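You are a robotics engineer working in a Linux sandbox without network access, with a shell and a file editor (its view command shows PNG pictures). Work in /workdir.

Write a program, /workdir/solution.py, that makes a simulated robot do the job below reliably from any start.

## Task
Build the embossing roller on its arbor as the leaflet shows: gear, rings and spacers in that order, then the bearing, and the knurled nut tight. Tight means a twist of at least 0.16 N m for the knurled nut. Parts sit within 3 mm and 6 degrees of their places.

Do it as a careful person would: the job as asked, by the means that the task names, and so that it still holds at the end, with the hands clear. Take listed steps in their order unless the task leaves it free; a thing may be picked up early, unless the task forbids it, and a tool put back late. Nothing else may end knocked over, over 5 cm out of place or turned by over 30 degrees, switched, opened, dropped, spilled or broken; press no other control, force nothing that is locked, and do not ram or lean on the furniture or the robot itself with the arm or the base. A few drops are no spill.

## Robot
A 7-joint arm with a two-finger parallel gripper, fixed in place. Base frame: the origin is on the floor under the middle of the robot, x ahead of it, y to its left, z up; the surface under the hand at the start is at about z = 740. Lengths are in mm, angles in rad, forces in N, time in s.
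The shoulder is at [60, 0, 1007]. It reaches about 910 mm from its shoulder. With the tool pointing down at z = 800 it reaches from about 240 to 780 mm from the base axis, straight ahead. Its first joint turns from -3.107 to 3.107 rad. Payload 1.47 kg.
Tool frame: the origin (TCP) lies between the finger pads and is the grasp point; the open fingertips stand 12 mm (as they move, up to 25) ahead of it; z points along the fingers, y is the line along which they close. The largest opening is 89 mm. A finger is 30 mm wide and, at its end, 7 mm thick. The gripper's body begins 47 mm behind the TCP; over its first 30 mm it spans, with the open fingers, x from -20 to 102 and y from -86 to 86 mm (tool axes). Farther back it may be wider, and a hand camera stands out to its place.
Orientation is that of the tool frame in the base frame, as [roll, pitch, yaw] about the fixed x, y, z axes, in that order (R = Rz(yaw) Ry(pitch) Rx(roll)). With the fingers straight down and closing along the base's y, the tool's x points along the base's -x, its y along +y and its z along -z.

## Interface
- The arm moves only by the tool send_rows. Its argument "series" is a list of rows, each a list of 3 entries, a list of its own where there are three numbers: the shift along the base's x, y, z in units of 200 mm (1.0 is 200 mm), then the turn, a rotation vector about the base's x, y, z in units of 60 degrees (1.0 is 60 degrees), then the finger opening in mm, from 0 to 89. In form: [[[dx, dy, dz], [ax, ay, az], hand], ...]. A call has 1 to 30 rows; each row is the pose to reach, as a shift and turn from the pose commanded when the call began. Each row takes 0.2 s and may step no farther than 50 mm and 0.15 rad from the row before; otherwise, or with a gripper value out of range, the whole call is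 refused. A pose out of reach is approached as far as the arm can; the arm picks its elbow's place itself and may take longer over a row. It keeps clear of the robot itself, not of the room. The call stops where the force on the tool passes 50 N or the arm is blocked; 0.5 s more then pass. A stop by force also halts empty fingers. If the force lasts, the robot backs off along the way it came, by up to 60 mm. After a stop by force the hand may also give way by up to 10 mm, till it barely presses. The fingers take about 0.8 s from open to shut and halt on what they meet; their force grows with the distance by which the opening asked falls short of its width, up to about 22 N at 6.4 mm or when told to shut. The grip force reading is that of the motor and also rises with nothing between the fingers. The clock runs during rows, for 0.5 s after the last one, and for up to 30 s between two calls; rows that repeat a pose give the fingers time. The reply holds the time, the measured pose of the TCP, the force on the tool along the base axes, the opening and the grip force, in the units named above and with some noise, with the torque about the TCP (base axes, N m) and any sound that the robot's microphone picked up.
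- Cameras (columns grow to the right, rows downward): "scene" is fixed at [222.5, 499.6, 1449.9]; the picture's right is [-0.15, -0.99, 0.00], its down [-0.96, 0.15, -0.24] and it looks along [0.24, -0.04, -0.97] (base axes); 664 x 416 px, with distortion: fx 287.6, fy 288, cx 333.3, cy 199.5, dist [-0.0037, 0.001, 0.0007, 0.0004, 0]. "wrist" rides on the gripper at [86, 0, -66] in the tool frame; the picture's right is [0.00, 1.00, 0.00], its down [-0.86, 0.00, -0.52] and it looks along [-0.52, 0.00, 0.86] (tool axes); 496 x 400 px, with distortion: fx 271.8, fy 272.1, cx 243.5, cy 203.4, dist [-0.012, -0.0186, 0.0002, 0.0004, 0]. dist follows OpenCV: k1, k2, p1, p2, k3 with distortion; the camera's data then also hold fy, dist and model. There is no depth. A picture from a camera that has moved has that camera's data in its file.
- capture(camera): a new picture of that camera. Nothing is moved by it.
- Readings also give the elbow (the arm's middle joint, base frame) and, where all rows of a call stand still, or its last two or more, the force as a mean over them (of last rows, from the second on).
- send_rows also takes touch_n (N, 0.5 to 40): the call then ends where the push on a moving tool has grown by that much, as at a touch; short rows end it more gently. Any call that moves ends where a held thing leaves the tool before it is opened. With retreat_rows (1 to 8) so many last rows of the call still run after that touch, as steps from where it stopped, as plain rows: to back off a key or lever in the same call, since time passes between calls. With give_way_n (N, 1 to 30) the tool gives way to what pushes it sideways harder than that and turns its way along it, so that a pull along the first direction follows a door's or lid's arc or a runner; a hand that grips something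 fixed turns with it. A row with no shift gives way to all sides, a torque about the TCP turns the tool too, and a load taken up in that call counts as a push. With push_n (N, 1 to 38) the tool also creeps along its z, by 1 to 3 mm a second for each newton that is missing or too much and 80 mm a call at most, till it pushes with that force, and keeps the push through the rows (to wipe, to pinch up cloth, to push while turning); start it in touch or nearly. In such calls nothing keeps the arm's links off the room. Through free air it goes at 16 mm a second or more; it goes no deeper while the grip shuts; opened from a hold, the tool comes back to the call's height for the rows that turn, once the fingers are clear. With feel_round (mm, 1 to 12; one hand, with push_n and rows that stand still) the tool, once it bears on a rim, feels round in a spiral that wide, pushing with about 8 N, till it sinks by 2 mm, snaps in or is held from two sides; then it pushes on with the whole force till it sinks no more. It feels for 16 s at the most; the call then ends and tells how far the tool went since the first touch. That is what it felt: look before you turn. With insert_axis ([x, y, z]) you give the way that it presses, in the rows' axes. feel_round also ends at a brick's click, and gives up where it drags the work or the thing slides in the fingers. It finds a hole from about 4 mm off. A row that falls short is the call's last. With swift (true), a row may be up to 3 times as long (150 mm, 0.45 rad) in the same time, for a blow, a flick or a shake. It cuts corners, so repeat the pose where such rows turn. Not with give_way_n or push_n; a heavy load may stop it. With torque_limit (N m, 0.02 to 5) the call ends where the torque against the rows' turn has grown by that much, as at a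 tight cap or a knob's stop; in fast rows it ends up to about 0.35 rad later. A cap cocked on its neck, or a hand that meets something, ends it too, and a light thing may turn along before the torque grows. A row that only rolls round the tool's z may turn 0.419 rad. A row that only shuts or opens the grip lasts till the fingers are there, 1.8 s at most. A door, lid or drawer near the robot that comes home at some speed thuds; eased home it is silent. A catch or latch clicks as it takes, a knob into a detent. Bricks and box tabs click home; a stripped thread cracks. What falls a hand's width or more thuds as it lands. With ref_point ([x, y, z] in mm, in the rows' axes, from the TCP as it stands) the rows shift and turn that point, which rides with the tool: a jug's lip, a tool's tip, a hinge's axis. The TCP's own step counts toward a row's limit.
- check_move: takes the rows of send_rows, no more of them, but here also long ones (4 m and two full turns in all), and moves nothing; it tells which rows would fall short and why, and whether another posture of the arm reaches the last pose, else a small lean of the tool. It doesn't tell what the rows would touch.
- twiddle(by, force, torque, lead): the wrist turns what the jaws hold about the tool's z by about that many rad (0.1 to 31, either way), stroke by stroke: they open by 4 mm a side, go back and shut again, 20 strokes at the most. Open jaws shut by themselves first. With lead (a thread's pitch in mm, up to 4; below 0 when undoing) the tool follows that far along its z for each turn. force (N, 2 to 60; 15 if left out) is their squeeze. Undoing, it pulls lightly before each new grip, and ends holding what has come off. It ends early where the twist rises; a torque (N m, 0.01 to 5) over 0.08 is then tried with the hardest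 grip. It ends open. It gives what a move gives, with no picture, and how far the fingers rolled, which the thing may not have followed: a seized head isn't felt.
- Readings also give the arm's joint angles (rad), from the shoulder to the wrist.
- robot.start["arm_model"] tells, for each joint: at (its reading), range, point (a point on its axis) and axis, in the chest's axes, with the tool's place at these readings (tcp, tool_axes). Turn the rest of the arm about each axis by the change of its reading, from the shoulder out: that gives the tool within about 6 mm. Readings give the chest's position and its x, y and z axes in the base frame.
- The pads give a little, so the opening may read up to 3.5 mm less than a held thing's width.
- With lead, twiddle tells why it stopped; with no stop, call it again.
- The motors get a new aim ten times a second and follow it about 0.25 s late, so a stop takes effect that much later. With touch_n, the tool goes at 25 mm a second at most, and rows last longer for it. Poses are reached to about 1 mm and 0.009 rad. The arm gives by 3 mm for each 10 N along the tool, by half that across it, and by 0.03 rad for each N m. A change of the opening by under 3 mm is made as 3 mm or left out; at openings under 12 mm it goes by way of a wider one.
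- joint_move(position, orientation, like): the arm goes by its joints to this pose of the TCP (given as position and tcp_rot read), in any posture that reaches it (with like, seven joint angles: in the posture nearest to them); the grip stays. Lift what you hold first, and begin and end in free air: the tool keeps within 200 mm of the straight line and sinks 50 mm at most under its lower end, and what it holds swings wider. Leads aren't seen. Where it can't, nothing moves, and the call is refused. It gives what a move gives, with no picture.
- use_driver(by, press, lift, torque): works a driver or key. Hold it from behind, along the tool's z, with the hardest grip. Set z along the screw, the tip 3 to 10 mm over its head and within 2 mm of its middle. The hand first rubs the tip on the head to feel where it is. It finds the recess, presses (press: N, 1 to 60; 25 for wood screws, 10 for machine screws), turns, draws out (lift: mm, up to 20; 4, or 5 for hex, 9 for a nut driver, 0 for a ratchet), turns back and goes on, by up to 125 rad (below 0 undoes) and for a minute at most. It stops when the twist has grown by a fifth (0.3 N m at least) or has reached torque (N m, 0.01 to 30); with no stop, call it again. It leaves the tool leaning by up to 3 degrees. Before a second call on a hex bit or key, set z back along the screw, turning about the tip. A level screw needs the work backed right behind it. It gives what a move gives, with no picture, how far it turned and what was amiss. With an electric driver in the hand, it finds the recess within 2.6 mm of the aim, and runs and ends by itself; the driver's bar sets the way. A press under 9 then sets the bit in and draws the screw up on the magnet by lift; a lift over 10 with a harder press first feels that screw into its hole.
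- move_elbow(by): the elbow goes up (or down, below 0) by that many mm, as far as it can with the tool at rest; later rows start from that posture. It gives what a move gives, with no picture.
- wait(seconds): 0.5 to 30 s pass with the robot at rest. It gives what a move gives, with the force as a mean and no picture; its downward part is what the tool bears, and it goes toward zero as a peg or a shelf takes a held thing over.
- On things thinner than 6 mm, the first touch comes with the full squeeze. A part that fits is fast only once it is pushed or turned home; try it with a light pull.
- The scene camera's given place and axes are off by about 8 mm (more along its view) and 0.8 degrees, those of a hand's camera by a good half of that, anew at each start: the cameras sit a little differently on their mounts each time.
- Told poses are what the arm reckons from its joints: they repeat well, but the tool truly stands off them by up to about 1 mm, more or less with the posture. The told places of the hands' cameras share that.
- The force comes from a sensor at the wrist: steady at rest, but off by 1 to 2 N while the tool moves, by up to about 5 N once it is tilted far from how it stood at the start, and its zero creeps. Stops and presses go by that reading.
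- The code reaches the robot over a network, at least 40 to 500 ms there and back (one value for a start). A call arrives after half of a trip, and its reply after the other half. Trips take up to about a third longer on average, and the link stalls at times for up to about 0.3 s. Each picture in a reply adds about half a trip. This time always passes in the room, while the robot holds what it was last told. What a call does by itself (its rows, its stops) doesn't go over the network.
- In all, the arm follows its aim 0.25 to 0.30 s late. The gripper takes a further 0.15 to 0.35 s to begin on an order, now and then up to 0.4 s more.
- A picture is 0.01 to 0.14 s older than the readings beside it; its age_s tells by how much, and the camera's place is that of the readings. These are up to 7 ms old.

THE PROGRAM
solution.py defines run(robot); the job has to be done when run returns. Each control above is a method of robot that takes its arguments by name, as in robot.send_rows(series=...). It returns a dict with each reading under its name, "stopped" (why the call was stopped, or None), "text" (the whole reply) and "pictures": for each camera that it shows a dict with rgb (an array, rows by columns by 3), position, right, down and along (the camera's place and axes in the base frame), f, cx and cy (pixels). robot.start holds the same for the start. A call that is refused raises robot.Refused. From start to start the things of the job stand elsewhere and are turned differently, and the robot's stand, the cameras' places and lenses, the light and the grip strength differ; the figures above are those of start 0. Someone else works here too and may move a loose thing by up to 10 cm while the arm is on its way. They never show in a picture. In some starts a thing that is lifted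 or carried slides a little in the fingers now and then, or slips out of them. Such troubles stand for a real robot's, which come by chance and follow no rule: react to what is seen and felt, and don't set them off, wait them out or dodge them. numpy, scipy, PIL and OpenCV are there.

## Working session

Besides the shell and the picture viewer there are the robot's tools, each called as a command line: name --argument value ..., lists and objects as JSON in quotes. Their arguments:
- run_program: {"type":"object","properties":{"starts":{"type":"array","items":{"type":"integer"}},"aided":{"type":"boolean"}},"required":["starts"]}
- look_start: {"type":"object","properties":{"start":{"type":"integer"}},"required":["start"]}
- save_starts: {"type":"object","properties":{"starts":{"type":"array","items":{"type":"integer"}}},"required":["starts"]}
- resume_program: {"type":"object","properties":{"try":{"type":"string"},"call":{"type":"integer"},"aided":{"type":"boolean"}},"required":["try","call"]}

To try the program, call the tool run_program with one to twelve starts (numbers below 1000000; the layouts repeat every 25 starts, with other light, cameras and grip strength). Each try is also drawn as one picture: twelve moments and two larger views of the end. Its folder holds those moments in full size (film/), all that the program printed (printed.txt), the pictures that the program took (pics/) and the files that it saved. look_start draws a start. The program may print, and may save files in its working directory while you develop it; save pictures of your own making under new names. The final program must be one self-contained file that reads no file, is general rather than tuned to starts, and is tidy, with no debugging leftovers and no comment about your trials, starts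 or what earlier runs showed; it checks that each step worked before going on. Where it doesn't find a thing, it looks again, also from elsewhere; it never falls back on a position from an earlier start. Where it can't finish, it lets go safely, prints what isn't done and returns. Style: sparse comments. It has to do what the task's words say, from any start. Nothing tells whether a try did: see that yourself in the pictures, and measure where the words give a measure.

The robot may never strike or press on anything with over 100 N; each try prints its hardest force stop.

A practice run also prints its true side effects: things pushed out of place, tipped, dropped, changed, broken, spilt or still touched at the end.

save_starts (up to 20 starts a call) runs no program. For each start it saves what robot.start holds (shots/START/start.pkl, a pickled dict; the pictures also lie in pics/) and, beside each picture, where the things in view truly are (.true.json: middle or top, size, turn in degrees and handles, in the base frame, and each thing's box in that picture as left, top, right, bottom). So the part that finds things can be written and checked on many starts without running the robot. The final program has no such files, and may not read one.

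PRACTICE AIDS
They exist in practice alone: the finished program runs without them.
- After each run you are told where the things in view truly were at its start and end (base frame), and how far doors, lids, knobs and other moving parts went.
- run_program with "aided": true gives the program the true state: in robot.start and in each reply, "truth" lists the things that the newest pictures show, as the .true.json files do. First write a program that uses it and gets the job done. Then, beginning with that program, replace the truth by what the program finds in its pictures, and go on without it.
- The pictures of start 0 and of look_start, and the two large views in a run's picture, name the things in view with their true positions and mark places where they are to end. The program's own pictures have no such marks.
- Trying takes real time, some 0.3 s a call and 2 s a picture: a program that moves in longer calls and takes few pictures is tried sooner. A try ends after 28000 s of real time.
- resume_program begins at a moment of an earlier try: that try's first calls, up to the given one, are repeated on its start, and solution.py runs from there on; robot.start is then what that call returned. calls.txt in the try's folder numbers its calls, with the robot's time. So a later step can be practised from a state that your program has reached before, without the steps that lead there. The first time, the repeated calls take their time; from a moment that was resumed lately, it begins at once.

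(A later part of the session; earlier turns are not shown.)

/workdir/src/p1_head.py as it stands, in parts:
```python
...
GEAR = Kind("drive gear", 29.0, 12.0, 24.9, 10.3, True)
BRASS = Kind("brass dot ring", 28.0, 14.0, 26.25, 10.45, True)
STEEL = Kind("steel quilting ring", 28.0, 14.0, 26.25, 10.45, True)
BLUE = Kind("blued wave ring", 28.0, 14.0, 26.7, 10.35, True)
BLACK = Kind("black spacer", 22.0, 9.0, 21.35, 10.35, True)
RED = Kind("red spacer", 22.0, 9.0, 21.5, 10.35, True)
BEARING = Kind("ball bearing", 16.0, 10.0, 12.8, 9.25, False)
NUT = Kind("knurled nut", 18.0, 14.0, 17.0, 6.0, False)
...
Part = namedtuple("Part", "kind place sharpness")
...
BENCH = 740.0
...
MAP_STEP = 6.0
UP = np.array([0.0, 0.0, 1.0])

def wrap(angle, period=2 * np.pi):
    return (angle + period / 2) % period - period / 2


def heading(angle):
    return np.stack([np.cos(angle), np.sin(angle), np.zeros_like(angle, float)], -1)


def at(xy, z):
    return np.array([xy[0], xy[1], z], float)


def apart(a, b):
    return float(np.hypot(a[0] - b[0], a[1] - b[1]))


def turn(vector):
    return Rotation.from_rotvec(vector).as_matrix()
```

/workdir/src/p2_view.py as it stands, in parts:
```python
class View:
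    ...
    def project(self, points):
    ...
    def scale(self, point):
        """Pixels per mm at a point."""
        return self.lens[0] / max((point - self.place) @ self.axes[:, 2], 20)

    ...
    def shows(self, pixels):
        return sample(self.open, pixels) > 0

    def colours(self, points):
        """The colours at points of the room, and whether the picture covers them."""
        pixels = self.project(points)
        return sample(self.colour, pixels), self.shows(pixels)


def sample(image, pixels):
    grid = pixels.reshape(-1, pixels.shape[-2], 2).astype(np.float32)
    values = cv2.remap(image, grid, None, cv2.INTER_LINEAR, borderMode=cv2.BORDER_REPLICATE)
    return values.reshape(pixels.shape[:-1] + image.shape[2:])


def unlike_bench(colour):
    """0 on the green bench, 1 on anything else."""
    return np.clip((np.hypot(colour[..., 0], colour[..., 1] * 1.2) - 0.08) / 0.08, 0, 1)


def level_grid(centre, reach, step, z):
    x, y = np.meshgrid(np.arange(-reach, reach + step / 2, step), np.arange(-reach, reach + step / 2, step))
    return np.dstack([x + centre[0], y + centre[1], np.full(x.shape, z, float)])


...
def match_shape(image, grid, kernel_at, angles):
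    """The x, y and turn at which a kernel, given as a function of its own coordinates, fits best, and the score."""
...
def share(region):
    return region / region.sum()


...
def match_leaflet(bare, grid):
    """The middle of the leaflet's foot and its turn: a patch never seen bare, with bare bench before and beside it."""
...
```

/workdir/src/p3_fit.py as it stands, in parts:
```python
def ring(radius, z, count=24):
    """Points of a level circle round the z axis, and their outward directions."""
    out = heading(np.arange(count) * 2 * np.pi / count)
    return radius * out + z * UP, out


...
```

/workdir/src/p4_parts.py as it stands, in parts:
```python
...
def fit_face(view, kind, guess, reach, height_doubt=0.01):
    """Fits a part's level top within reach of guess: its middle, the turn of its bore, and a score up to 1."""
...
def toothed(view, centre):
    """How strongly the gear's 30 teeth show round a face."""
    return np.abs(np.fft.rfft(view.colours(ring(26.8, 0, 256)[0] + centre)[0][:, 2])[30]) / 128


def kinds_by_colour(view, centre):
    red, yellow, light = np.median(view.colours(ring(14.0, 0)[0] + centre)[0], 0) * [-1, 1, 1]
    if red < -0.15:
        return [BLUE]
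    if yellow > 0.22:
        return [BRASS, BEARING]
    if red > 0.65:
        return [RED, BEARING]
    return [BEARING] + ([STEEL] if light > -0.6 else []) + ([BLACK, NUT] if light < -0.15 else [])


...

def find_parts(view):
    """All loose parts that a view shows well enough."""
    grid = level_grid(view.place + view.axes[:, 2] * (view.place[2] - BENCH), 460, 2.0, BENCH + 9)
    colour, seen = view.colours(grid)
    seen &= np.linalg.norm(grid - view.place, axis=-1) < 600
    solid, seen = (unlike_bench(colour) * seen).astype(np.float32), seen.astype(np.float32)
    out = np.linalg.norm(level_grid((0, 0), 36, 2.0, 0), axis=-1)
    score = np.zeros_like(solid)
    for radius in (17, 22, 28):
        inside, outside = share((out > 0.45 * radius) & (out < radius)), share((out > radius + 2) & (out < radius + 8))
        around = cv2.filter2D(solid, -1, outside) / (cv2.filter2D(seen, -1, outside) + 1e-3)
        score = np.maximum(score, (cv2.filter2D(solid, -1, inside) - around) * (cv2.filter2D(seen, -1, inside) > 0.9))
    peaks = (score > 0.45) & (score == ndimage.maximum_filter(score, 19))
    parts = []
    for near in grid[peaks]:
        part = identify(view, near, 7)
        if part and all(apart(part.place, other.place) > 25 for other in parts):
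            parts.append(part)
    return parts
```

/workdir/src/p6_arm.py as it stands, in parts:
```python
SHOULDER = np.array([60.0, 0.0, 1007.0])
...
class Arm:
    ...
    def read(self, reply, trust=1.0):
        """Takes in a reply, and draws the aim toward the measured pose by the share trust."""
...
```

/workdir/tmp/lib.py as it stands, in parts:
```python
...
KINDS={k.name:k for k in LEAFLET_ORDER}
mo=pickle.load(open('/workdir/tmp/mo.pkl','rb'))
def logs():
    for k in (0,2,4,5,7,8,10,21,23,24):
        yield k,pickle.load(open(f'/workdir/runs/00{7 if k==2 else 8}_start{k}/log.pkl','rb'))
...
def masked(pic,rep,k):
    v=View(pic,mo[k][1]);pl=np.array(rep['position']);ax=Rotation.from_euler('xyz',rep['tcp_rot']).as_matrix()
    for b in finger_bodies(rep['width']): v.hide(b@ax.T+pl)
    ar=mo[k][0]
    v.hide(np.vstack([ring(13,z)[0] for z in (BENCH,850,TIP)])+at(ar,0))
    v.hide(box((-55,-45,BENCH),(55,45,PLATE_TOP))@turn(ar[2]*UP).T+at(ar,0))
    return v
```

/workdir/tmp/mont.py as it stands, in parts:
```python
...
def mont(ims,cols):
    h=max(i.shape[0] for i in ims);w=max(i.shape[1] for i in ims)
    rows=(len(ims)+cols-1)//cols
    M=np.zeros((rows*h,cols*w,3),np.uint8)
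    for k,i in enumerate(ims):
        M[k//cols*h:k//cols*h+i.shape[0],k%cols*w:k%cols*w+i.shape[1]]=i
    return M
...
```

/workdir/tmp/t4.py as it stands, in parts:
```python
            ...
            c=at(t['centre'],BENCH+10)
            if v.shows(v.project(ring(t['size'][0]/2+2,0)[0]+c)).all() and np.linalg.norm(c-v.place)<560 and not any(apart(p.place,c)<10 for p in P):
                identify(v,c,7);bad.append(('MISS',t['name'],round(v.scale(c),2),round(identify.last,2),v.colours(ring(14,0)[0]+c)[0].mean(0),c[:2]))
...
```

View /workdir/tmp/a.png

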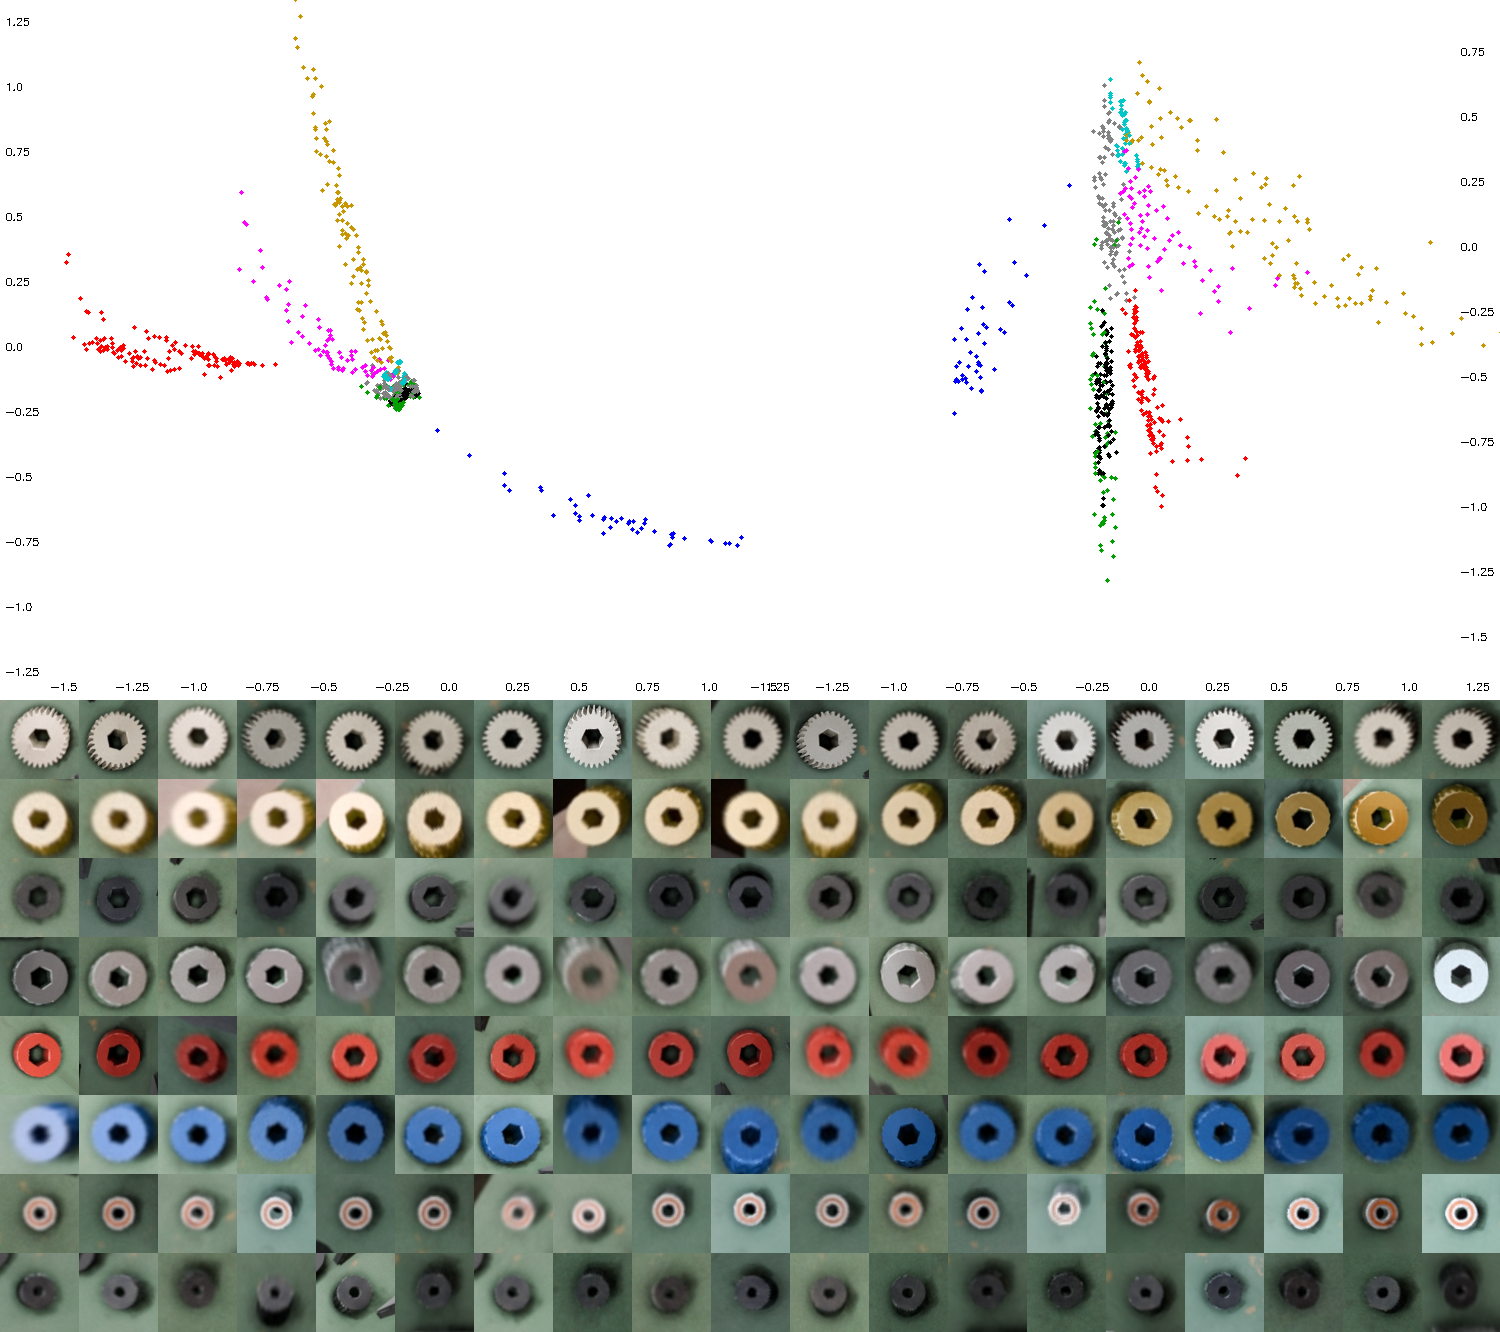

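```bash
cd /workdir; cat > tmp/t6.py <<'E'
exec(open('tmp/lib.py').read())
def match_silhouette(view, near, kind):
    top = at(near, BENCH + kind.height)
    grid, patch = level_grid(top, kind.radius + 24, 1.0, top[2]), level_grid((0, 0), kind.radius + 14, 1.0, 0)
    foot = at(view.place - top, 0) * kind.height / (view.place[2] - BENCH)
    from_top, from_foot = (np.linalg.norm(patch - middle, axis=-1) - kind.radius + 0.7 for middle in (0, foot))
    outside = np.minimum(from_top, from_foot)
    kernel = share((from_top < -1) & (from_top > -5)) - share((outside > 1) & (outside < 5))
    colour, seen = view.colours(grid)
    return match_shape(unlike_bench(colour) * seen, grid, lambda _: kernel, [0])
D={};rng=np.random.default_rng(0)
for k,L in logs():
    for i,(n,pic,T,rep) in enumerate(L):
        v=masked(pic,rep,k)
        for t in T:
            kd=KINDS.get(t['name'])
            if not kd: continue
            g=at(t['centre'],BENCH+kd.height)
            if not v.shows(v.project(ring(kd.radius+2,0)[0]+g)).all(): continue
            sl=np.degrees(np.arctan2(apart(g,v.place),v.place[2]-g[2]))
            if sl>52: continue
            M=[match_silhouette(v,g+rng.uniform(-3,3,3),s) for s in (BEARING,NUT,RED,STEEL)]
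            j=int(np.argmax([m[1] for m in M]));c=at(M[j][0],g[2])
            grid=level_grid(c,kd.face-1,1.,c[2]);r=np.linalg.norm(grid-c,axis=-1);col=v.colours(grid)[0]+[.2,.16,0]
            disc=col[r<kd.face-1];face=col[(r>.55*kd.face)&(r<kd.face-1.5)];hole=col[r<4]
            D.setdefault(kd.name,[]).append([j,M[j][1],apart(c,g),*np.median(face,0),np.percentile(disc[:,1],96),np.percentile(disc[:,0],10),np.median(hole[:,2])-np.median(face[:,2]),toothed(v,fit_face(v,kd,c,4)[0])/max(v.scale(c),.8)**1 if kd in(GEAR,STEEL) else 0])
print('score dist a b l b96 a10 hole teeth')
for n,r in D.items():
    r=np.array(r);print(n,np.bincount(r[:,0].astype(int),minlength=4));print(np.percentile(r[:,1:],[0,3,50,97,100],axis=0).round(3)*[1,1,1,1,1,1,1,1,10])
E
python3 tmp/t6.py
```

```text
score dist a b l b96 a10 hole teeth
drive gear [ 1  0  0 44]
[[ 0.38  0.43 -0.06 -0.02 -0.83  0.1  -0.07 -3.06  0.02]
 [ 0.67  0.49 -0.05  0.01  0.31  0.12 -0.07 -3.01  0.03]
 [ 0.89  1.55 -0.03  0.06  0.46  0.19 -0.05 -2.21  0.91]
 [ 0.97  8.24  0.02  0.12  0.6   0.36  0.   -1.33  2.49]
 [ 0.98 10.49  0.03  0.12  0.65  0.43  0.01  0.23  3.47]]
steel quilting ring [  0   0   1 102]
[[ 0.43  0.27 -0.12 -0.06 -0.6   0.01 -0.14 -3.04  0.  ]
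 [ 0.89  0.42 -0.09 -0.05 -0.17  0.05 -0.1  -2.9   0.01]
 [ 0.97  1.34 -0.01  0.    0.11  0.12 -0.01 -1.92  0.03]
 [ 1.    4.52  0.07  0.06  0.53  0.18  0.07 -0.8   0.07]
 [ 1.   11.77  0.07  0.1   0.57  0.21  0.07 -0.    0.13]]
red spacer [ 0  0 29 90]
[[ 0.55  0.14 -1.22  0.08 -0.94  0.15 -1.33 -2.4   0.  ]
 [ 0.58  0.7  -1.18  0.09 -0.83  0.16 -1.25 -1.96  0.  ]
 [ 0.79  5.17 -0.88  0.14 -0.55  0.23 -0.98 -1.03  0.  ]
 [ 0.94 10.78 -0.57  0.28 -0.24  0.37 -0.69 -0.39  0.  ]
 [ 0.96 11.81 -0.54  0.39 -0.19  0.57 -0.63 -0.23  0.  ]]
blued wave ring [ 0  0  0 38]
[[ 0.53  0.47  0.27 -0.59 -0.63 -0.37  0.26 -2.81  0.  ]
 [ 0.54  0.56  0.4  -0.58 -0.55 -0.35  0.34 -2.52  0.  ]
 [ 0.7   1.76  0.86 -0.5  -0.4  -0.25  0.52 -1.89  0.  ]
 [ 0.92  7.27  1.27 -0.32  0.08 -0.03  0.64 -1.33  0.  ]
 [ 0.97  8.37  1.3  -0.24  0.12 -0.01  0.69 -1.14  0.  ]]
brass dot ring [  0   0   0 113]
[[ 0.55  0.11 -0.41  0.07 -0.43  0.56 -0.43 -3.1   0.  ]
 [ 0.55  0.38 -0.39  0.1  -0.37  0.67 -0.42 -2.87  0.  ]
 [ 0.77  1.48 -0.2   0.65  0.1   1.1  -0.23 -1.7   0.  ]
 [ 0.96  8.09 -0.01  1.6   0.55  1.89 -0.11 -0.66  0.  ]
 [ 1.   15.94  0.    1.91  0.65  2.1  -0.09  0.41  0.  ]]
ball bearing [22 49  0  0]
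[[ 0.36  0.48 -0.38 -0.01 -0.11  0.03 -0.59 -2.78  0.  ]
 [ 0.64  0.74 -0.36  0.03 -0.11  0.05 -0.56 -2.46  0.  ]
 [ 0.99  2.74 -0.17  0.1   0.15  0.18 -0.26 -1.33  0.  ]
 [ 1.    7.75 -0.03  0.25  0.39  0.64 -0.1  -0.28  0.  ]
 [ 1.    8.7  -0.02  0.27  0.65  0.87 -0.07  0.02  0.  ]]
knurled nut [ 7 58  0  0]
[[ 0.72  0.3  -0.12 -0.07 -1.25 -0.03 -0.16 -2.16  0.  ]
 [ 0.85  0.48 -0.07 -0.06 -1.13 -0.01 -0.12 -1.94  0.  ]
 [ 0.96  1.62  0.01 -0.02 -0.71  0.06 -0.01 -1.19  0.  ]
 [ 1.   12.18  0.08  0.04  0.01  0.16  0.06 -0.3   0.  ]
 [ 1.   12.74  0.09  0.04  0.09  0.23  0.07 -0.19  0.  ]]
black spacer [  2   2 124   0]
[[ 0.    0.24 -0.03 -0.06 -0.98 -0.04 -0.05 -2.24  0.  ]
 [ 0.68  0.43 -0.02 -0.04 -0.86  0.04 -0.04 -1.95  0.  ]
 [ 0.98  1.44  0.02 -0.01 -0.57  0.16  0.01 -1.07  0.  ]
 [ 1.    8.73  0.08  0.01 -0.27  0.21  0.07 -0.25  0.  ]
 [ 1.   15.62  0.08  0.02  0.81  0.23  0.08  0.    0.  ]]
```

```bash
cd /workdir; python3 - <<'E'
s=open('src/p4_parts.py').read()
a=s.index('def kinds_by_colour');b=s.index('def find_parts')
s=s[:a]+'''def match_silhouette(view, near, kind):
    """Where near a place a part of this size best explains what covers the bench, and the score."""
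    top = at(near, BENCH + kind.height)
    grid, patch = level_grid(top, kind.radius + 22, 1.0, top[2]), level_grid((0, 0), kind.radius + 14, 1.0, 0)
    foot = at(view.place - top, 0) * kind.height / (view.place[2] - BENCH)
    from_top, from_foot = (np.linalg.norm(patch - middle, axis=-1) - kind.radius for middle in (0, foot))
    outside = np.minimum(from_top, from_foot)
    kernel = share((from_top < -1.5) & (from_top > -5.5)) - share((outside > 0.5) & (outside < 4.5))
    colour, seen = view.colours(grid)
    return match_shape(unlike_bench(colour) * seen, grid, lambda _: kernel, [0])


def kind_by_colour(view, middle, size):
    """Tells apart the kinds that have about the size of the given one."""
    grid = level_grid(middle, size.radius - 3, 1.0, BENCH + size.height)
    out = np.linalg.norm(grid[..., :2] - middle[:2], axis=-1) / (size.radius - 3)
    colour = view.colours(grid)[0] - GREY
    green, yellow, light = np.median(colour[(out > 0.55) & (out < 0.9)], 0)
    if size is NUT:
        return BEARING if light - 2 * green + yellow > 0.2 else NUT
    if green < -0.45 and yellow < 0.6:
        return RED
    if green - yellow > 0.35:
        return BLUE
    if np.percentile(colour[out < 1][:, 1], 96) > 0.5:
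        return BRASS
    return size


def identify(view, near):
    """The part that lies on the bench at about this place, or None."""
    fits = [(*match_silhouette(view, near, size), size) for size in (NUT, BLACK, STEEL)]
    middle, contrast, size = max(fits, key=lambda fit: fit[1])
    kind = kind_by_colour(view, middle, size)
    centre, _, score = fit_face(view, kind, at(middle, BENCH + kind.height), 6 if kind is BEARING else 10)
    sharpness = view.scale(centre) * (view.place - centre)[2] / np.linalg.norm(view.place - centre)
    face, seen = view.colours(ring(0.8 * kind.radius, 0, 36)[0] + centre)
    hole = view.colours(ring(2.0, 0, 8)[0] + centre)[0]
    identify.last = (kind.name, contrast, score, sharpness, unlike_bench(face).mean(), np.median(hole[:, 2]) - np.median(face[:, 2]))
    if kind is BEARING and sharpness < 1:
        score += 0.3
    if contrast < 0.45 or score < 0.4 or sharpness < 0.42 or not seen.all() or unlike_bench(face).mean() < 0.8:
        return None
    if np.median(hole[:, 2]) > np.median(face[:, 2]) - 0.15:
        return None
    if kind is STEEL and toothed(view, centre) > 0.02 * sharpness:
        kind = GEAR
    return Part(kind, centre[:2], sharpness)


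'''+s[b:]
a=s.index('    parts = []\n    for near');
s=s[:a]+'''    parts = []
    for near in grid[peaks][np.argsort(-score[peaks])]:
        if all(apart(near, other.place) > other.kind.radius + 10 for other in parts):
            parts += filter(None, [identify(view, near)])
    return parts


'''
s=s.replace("seen &= np.linalg.norm(grid - view.place, axis=-1) < 600","seen &= np.linalg.norm(grid - view.place, axis=-1) < 1.7 * (view.place[2] - BENCH) + 30")
open('src/p4_parts.py','w').write(s)
s=open('src/p1_head.py').read()
s=s.replace("UP = np.array","GREY = np.array([-0.2, -0.16, 0.0])\nUP = np.array")
open('src/p1_head.py','w').write(s)
E
sed -i 's/identify(v,c,7);bad.append((.*$/identify(v,c);bad.append(("MISS",t["name"],identify.last[0],np.array(identify.last[1:]),c[:2]))/; s/np.linalg.norm(c-v.place)<560/np.linalg.norm(c-v.place)<1.5*(v.place[2]-750) and v.scale(c)*(v.place[2]-750)\/np.linalg.norm(c-v.place)>.45/' tmp/t4.py; python3 tmp/t4.py
```

```text
0 9 low MISS drive gear steel quilting ring [ 0.92  0.42  1.5   1.   -1.45] [503. 169.]
0 14 high MISS knurled nut knurled nut [ 0.91  0.82  0.52  0.71 -0.66] [206. 563.]
4 4 a KIND knurled nut black spacer 6 0.47 [418.33 520.29]
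4 5 a MISS red spacer red spacer [ 0.74  0.52  0.49  1.   -2.56] [265. 196.]
4 9 low MISS drive gear steel quilting ring [ 0.97  0.29  1.54  1.   -2.86] [ 483. -115.]
7 0 s0 KIND brass dot ring drive gear 2 0.66 [ 366.68 -383.81]
7 3 a KIND brass dot ring drive gear 2 0.9 [ 366.14 -384.04]
7 3 a KIND knurled nut black spacer 5 0.65 [ 495.24 -414.22]
7 4 a KIND brass dot ring drive gear 1 0.78 [ 367.44 -385.36]
7 6 a KIND brass dot ring drive gear 1 0.84 [ 367.94 -384.44]
7 7 a KIND brass dot ring drive gear 0 1.09 [ 367.94 -384.94]
7 10 high KIND brass dot ring drive gear 1 0.64 [ 367.1  -384.92]
8 4 a KIND ball bearing drive gear 9 0.62 [462.89 445.44]
10 1 s KIND steel quilting ring drive gear 2 0.66 [586.11   0.4 ]
10 8 high MISS ball bearing ball bearing [ 0.99  0.57  0.57  1.   -0.21] [490. 147.]
10 15 low MISS red spacer red spacer [ 0.92  0.74  1.89  1.   -0.14] [421. 536.]
21 15 low MISS drive gear steel quilting ring [ 0.95  0.32  2.04  1.   -2.93] [293. 148.]
23 9 low MISS drive gear steel quilting ring [ 0.99  0.28  1.59  1.   -1.84] [437. 442.]
24 9 low MISS drive gear steel quilting ring [ 0.97  0.31  1.54  1.   -2.67] [ 158. -267.]
710 [1.37 3.15 8.59] 0.36935632468680657
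```

View /workdir/tmp/a.png

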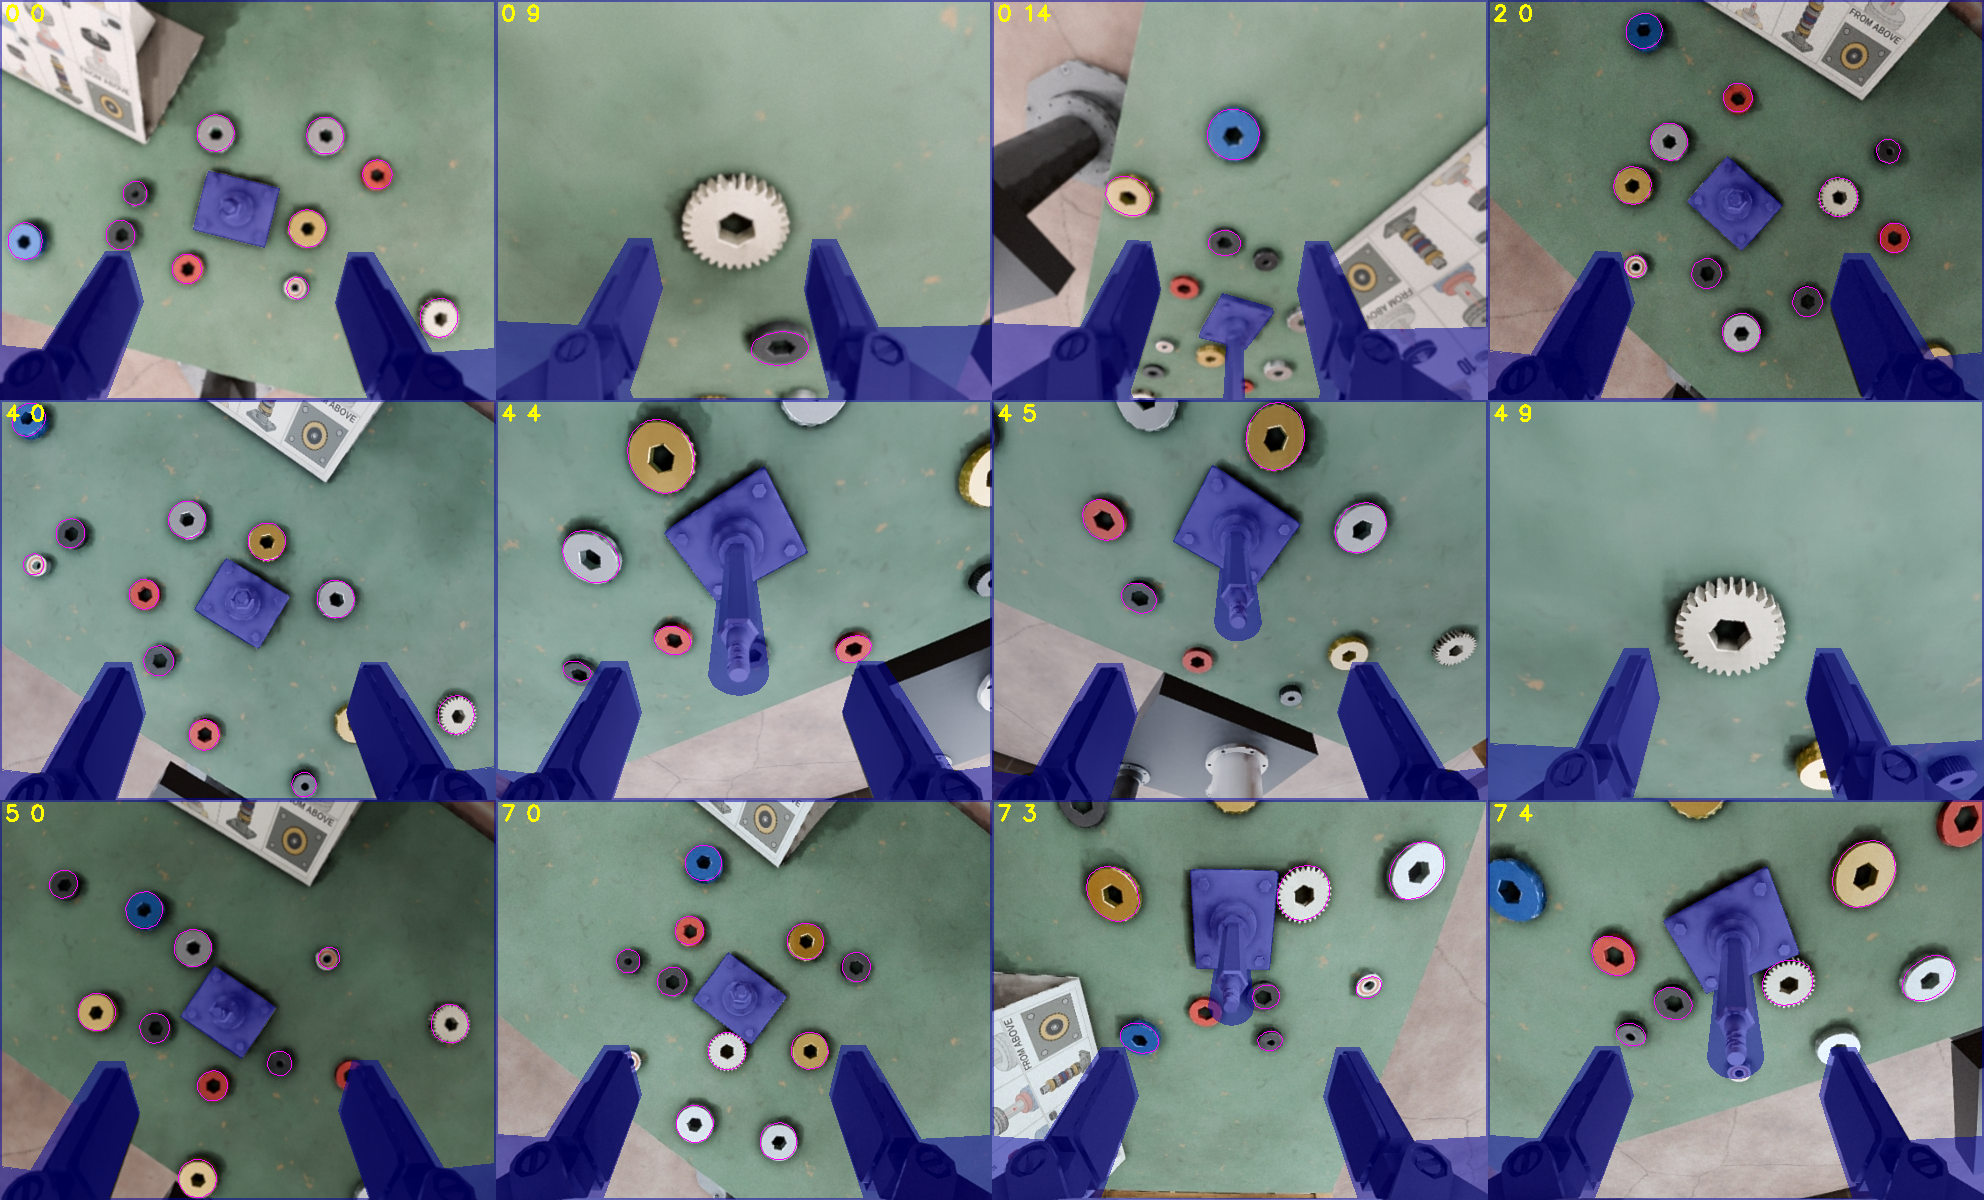

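```bash
cd /workdir; python3 - <<'E'
s=open('src/p4_parts.py').read()
a=s.index('    kind = kind_by_colour(view, middle, size)');b=s.index('def find_parts')
s=s[:a]+'''    kind = kind_by_colour(view, middle, size)
    sight = view.place - at(middle, BENCH + kind.height)
    sharpness = view.scale(view.place - sight) * sight[2] / np.linalg.norm(sight)
    if kind in (STEEL, BRASS):
        centre = fit_face(view, GEAR, at(middle, BENCH + GEAR.height), 10)[0]
        kind = GEAR if toothed(view, centre) > 0.025 * sharpness else kind
    centre, _, score = fit_face(view, kind, at(middle, BENCH + kind.height), 6 if kind is BEARING else 10)
    # From afar the bearing's narrow seal blurs, and close by the gear's teeth break up its rim.
    needed = 0.1 if kind is BEARING and sharpness < 1 else 0.25 if kind is GEAR else 0.4
    covered = unlike_bench(view.colours(ring(0.75 * kind.radius, 0)[0] + centre)[0]).mean()
    whole = view.shows(view.project(ring(kind.radius + 2, 0)[0] + centre)).all()
    identify.last = (kind.name, contrast, score, sharpness, covered, whole)
    if contrast > 0.45 and score > needed and sharpness > 0.42 and covered > 0.7 and whole:
        return Part(kind, centre[:2], sharpness)
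    return None


'''+s[b:]
s=s.replace('''    """How strongly the gear's 30 teeth show round a face."""
    return np.abs(np.fft.rfft(view.colours(ring(26.8, 0, 256)[0] + centre)[0][:, 2])[30]) / 128
''','''    """How much more strongly the gear's 30 teeth show round a face than other ripples do."""
    ripples = np.abs(np.fft.rfft(view.colours(ring(26.8, 0, 256)[0] + centre)[0][:, 2])) / 128
    return ripples[30] - 2 * ripples[[25, 26, 27, 33, 34, 35]].mean()
''')
open('src/p4_parts.py','w').write(s)
E
python3 tmp/t4.py
cat > tmp/t7.py <<'E'
exec(open('tmp/lib.py').read())
import time
ims=[]
for k,L in logs():
    grid=level_grid(mo[k][0],1000,MAP_STEP,BENCH);bare=np.zeros(grid.shape[:2],bool)
    for n,pic,T,rep in L:
        if n[0] in 'sa':
            v=masked(pic,rep,k);c,seen=v.colours(grid);bare|=seen&(unlike_bench(c)<.3)&(np.linalg.norm(grid-v.place,axis=-1)<900)
    t0=time.time();x,sc=match_leaflet(bare,grid)
    t=[t for l in L for t in l[2] if t['name']=='leaflet']
    c=at(x,0)+96.5*heading(x[2]+np.pi/2)
    print(k,x,round(sc,2),round(time.time()-t0,1),*(((t[0]['centre']-c)@turn(x[2]*UP))[:2],np.degrees(wrap(np.radians(t[0]['yaw'])-x[2],np.pi/2))) if t else '')
    im=np.dstack([bare*90,bare*170,bare*110]).astype(np.uint8)
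    pts=(np.array([[-210,0,0],[210,0,0],[210,193,0],[-210,193,0]])@turn(x[2]*UP).T+at(x,0)-grid[0,0])[:,:2]/MAP_STEP
    cv2.polylines(im,[pts.round().astype(np.int32)],True,(255,255,0));cv2.circle(im,tuple(int(q) for q in ((SHOULDER-grid[0,0])/MAP_STEP)[:2]),6,(255,0,0),-1);ims.append(im[::-1])
cv2.imwrite('tmp/a.png',mont(ims,5)[...,::-1])
E
python3 tmp/t7.py
```

```text
0 0 s0 KIND steel quilting ring drive gear 3 0.53 [501.97 171.82]
0 1 s KIND steel quilting ring drive gear 1 0.67 [502.71 169.69]
0 5 a KIND steel quilting ring drive gear 5 0.43 [501.69 173.35]
0 7 a FP ball bearing knurled nut 88 0.9 [255.12 635.95]
0 8 high KIND steel quilting ring drive gear 2 0.89 [501.27 169.4 ]
0 14 high FP red spacer red spacer 13 0.44 [204.11 429.86]
2 0 s0 FP ball bearing knurled nut 99 0.56 [712.47 320.47]
4 3 a FP ball bearing brass dot ring 135 0.67 [689.65 248.29]
4 4 a FP ball bearing brass dot ring 24 0.88 [398.23  39.22]
4 5 a MISS brass dot ring brass dot ring [0.77 0.69 1.06 1.   1.  ] [556. 266.]
4 5 a MISS red spacer red spacer [0.74 0.52 0.5  1.   1.  ] [265. 196.]
5 0 s0 KIND steel quilting ring drive gear 3 0.53 [634.87  13.4 ]
5 0 s0 FP ball bearing ball bearing 129 0.57 [695.54 316.95]
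5 1 s KIND steel quilting ring drive gear 1 0.61 [632.8   13.75]
5 1 s MISS red spacer red spacer [0.68 0.93 0.57 1.   0.  ] [356. 257.]
5 8 high FP ball bearing red spacer 21 0.54 [361.2  277.46]
7 3 a FP ball bearing red spacer 13 0.6 [ 531.68 -505.89]
7 3 a MISS blued wave ring blued wave ring [0.79 0.85 0.5  1.   0.  ] [ 568. -593.]
7 4 a FP ball bearing red spacer 16 0.98 [ 188.52 -463.34]
7 7 a FP ball bearing steel quilting ring 19 0.94 [ 242.66 -322.7 ]
8 2 s KIND steel quilting ring drive gear 2 0.73 [460.13 436.35]
8 3 a FP ball bearing black spacer 134 0.68 [807.06 346.13]
8 9 low FP ball bearing steel quilting ring 24 0.91 [509.68 201.03]
10 0 s0 KIND steel quilting ring drive gear 1 0.54 [583.74   0.57]
10 0 s0 FP ball bearing steel quilting ring 115 0.58 [714.62 266.05]
10 1 s KIND steel quilting ring drive gear 2 0.66 [586.11   0.4 ]
10 7 a KIND steel quilting ring drive gear 3 0.45 [582.31   3.03]
10 9 low MISS brass dot ring brass dot ring [0.99 0.95 1.3  1.   0.  ] [351. 162.]
21 0 s0 FP ball bearing ball bearing 69 0.61 [636.82 328.48]
21 5 a MISS steel quilting ring steel quilting ring [0.94 0.95 0.52 1.   0.  ] [452.  79.]
21 8 high FP ball bearing red spacer 17 0.45 [365.06 312.9 ]
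21 15 low MISS drive gear drive gear [0.95 0.57 2.05 1.   0.  ] [293. 148.]
23 0 s0 KIND steel quilting ring drive gear 2 0.63 [436.5  440.32]
23 0 s0 MISS blued wave ring blued wave ring [0.71 0.92 0.51 1.   0.  ] [686. 598.]
23 2 s KIND steel quilting ring drive gear 3 0.73 [437.69 439.48]
23 4 a MISS drive gear drive gear [0.97 0.72 0.52 1.   0.  ] [437. 442.]
23 8 high MISS ball bearing ball bearing [1.   0.26 0.61 1.   1.  ] [463. 295.]
24 0 s0 FP ball bearing steel quilting ring 77 0.58 [ 516.51 -587.97]
24 3 a FP ball bearing steel quilting ring 58 0.6 [ 511.65 -568.96]
24 5 a FP ball bearing brass dot ring 23 0.94 [ 609.26 -376.93]
24 6 a FP red spacer red spacer 16 0.43 [ 213.88 -581.21]
24 8 high FP red spacer red spacer 12 0.46 [ 382.57 -295.94]
659 [1.33 3.04 8.32] 0.39067400418795073
0 [146.43 805.23   5.27] 1.67 0.2 [ 2.4  -0.64] -0.9999999999999887
2 [677.22 519.8    4.89] 1.76 0.2 [ 3.28 -1.85] -0.9999999999999887
4 [702.04 450.78   4.64] 1.83 0.2 [ 4.2  -2.02] 0.0
5 [684.23 517.6    4.75] 1.74 0.2 [ 1.84 -3.74] 0.0
7 [ 689.81 -667.49    3.14] 1.72 0.2 [9.81 2.01] -2.9999999999999916
8 [765.61 544.77   4.92] 1.75 0.2 [4.17 1.16] -1.0000000000000395
10 [703.9  469.55   4.71] 1.79 0.2 [1.55 2.6 ] 0.0
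21 [617.97 524.77   4.78] 1.7 0.2 [-0.3   2.79] -1.9999999999999774
23 [759.69 493.09   4.78] 1.69 0.2 [ 2.68 -2.15] -0.9999999999999887
24 [ 715.47 -576.97    3.14] 1.67 0.2 [ 7.47 -3.47] -2.9999999999999916
```

View /workdir/tmp/a.png

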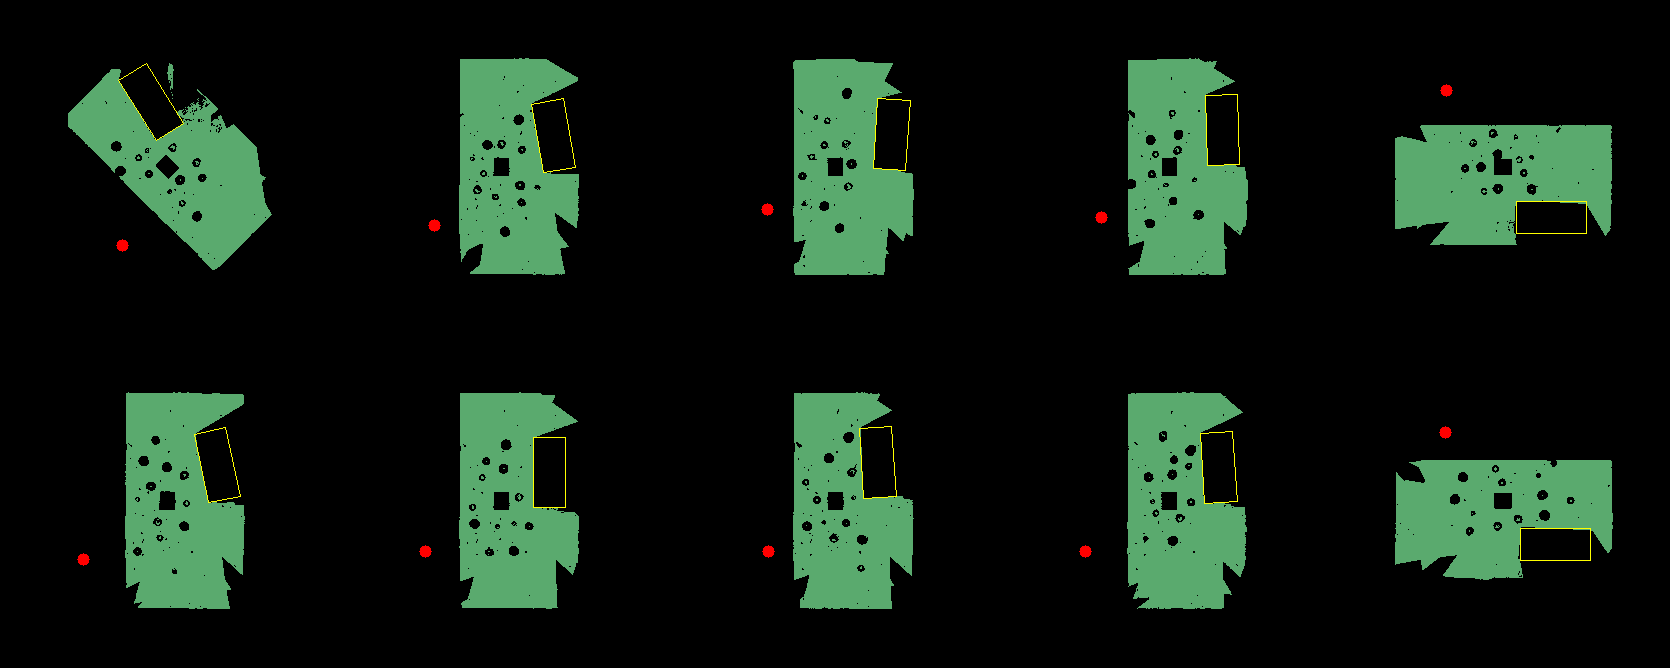

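```bash
cd /workdir; python3 - <<'E'
s=open('src/p4_parts.py').read()
a=s.index('    covered = unlike_bench(view.colours(ring(0.75');b=s.index('def find_parts')
s=s[:a]+'''    face, hole = (ring(radius, 0)[0] + centre for radius in (0.75 * kind.radius, 2.0))
    covered = unlike_bench(view.colours(face)[0]).mean() > 0.7
    holed = np.median(sample(view.smooth, view.project(hole)).max(-1)) < \\
        0.85 * np.median(sample(view.smooth, view.project(face)).max(-1))
    whole = view.shows(view.project(ring(kind.radius, 0)[0] + centre)).mean() > 0.9
    identify.last = (kind.name, contrast, score, sharpness, covered, holed, whole)
    if contrast > 0.45 and score > needed and sharpness > 0.45 and covered and holed and whole:
        return Part(kind, centre[:2], sharpness)
    return None


'''+s[b:]
a=s.index('    """How much more strongly');b=s.index('def match_silhouette')
s=s[:a]+'''    """How strongly the gear's 30 teeth show round a face."""
    return np.abs(np.fft.rfft(view.colours(ring(26.8, 0, 256)[0] + centre)[0][:, 2])[30]) / 128


'''+s[b:]
open('src/p4_parts.py','w').write(s)
exec(open('tmp/lib.py').read())
R={}
for k,L in logs():
    for i,(n,pic,T,rep) in enumerate(L):
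        v=masked(pic,rep,k)
        for t in T:
            kd=KINDS.get(t['name'])
            if kd not in(GEAR,STEEL,BRASS): continue
            g=at(t['centre'],752);s=v.place-g;sh=v.scale(g)*s[2]/np.linalg.norm(s)
            if sh<.45 or not v.shows(v.project(ring(30,0)[0]+g)).all(): continue
            c=fit_face(v,GEAR,g,10)[0];R.setdefault(kd.name,[]).append((sh,toothed(v,c)))
for n,r in R.items():
    r=np.array(r);print(n,[np.percentile(r[(r[:,0]>lo)&(r[:,0]<hi),1],[0,10,50,90,100]).round(3).tolist() for lo,hi in((0,.65),(.65,.8),(.8,1.2),(1.2,9))])
E
python3 tmp/t4.py
```

```text
drive gear [[0.002, 0.006, 0.058, 0.085, 0.168], [0.003, 0.017, 0.091, 0.215, 0.237], [0.04, 0.077, 0.204, 0.298, 0.36], [0.17, 0.206, 0.278, 0.593, 0.755]]
steel quilting ring [[0.0, 0.001, 0.002, 0.003, 0.007], [0.0, 0.001, 0.002, 0.005, 0.006], [0.0, 0.001, 0.003, 0.009, 0.014], [0.001, 0.001, 0.003, 0.004, 0.004]]
brass dot ring [[0.0, 0.0, 0.002, 0.004, 0.005], [0.0, 0.001, 0.003, 0.005, 0.007], [0.001, 0.002, 0.005, 0.007, 0.009], [0.002, 0.002, 0.005, 0.011, 0.016]]
0 0 s0 KIND steel quilting ring drive gear 3 0.53 [501.97 171.82]
0 1 s KIND steel quilting ring drive gear 1 0.67 [502.71 169.69]
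0 8 high KIND steel quilting ring drive gear 2 0.89 [501.27 169.4 ]
4 4 a KIND knurled nut black spacer 6 0.47 [418.33 520.29]
4 5 a MISS red spacer red spacer [0.74 0.52 0.5  1.   1.   1.  ] [265. 196.]
5 1 s KIND steel quilting ring drive gear 1 0.61 [632.8   13.75]
7 3 a KIND knurled nut black spacer 5 0.66 [ 495.24 -414.22]
8 4 a KIND ball bearing drive gear 9 0.62 [462.89 445.44]
10 0 s0 KIND steel quilting ring drive gear 1 0.54 [583.74   0.57]
10 1 s KIND steel quilting ring drive gear 2 0.66 [586.11   0.4 ]
23 0 s0 KIND steel quilting ring drive gear 2 0.63 [436.5  440.32]
672 [1.32 3.   8.32] 0.38611831890760795
```

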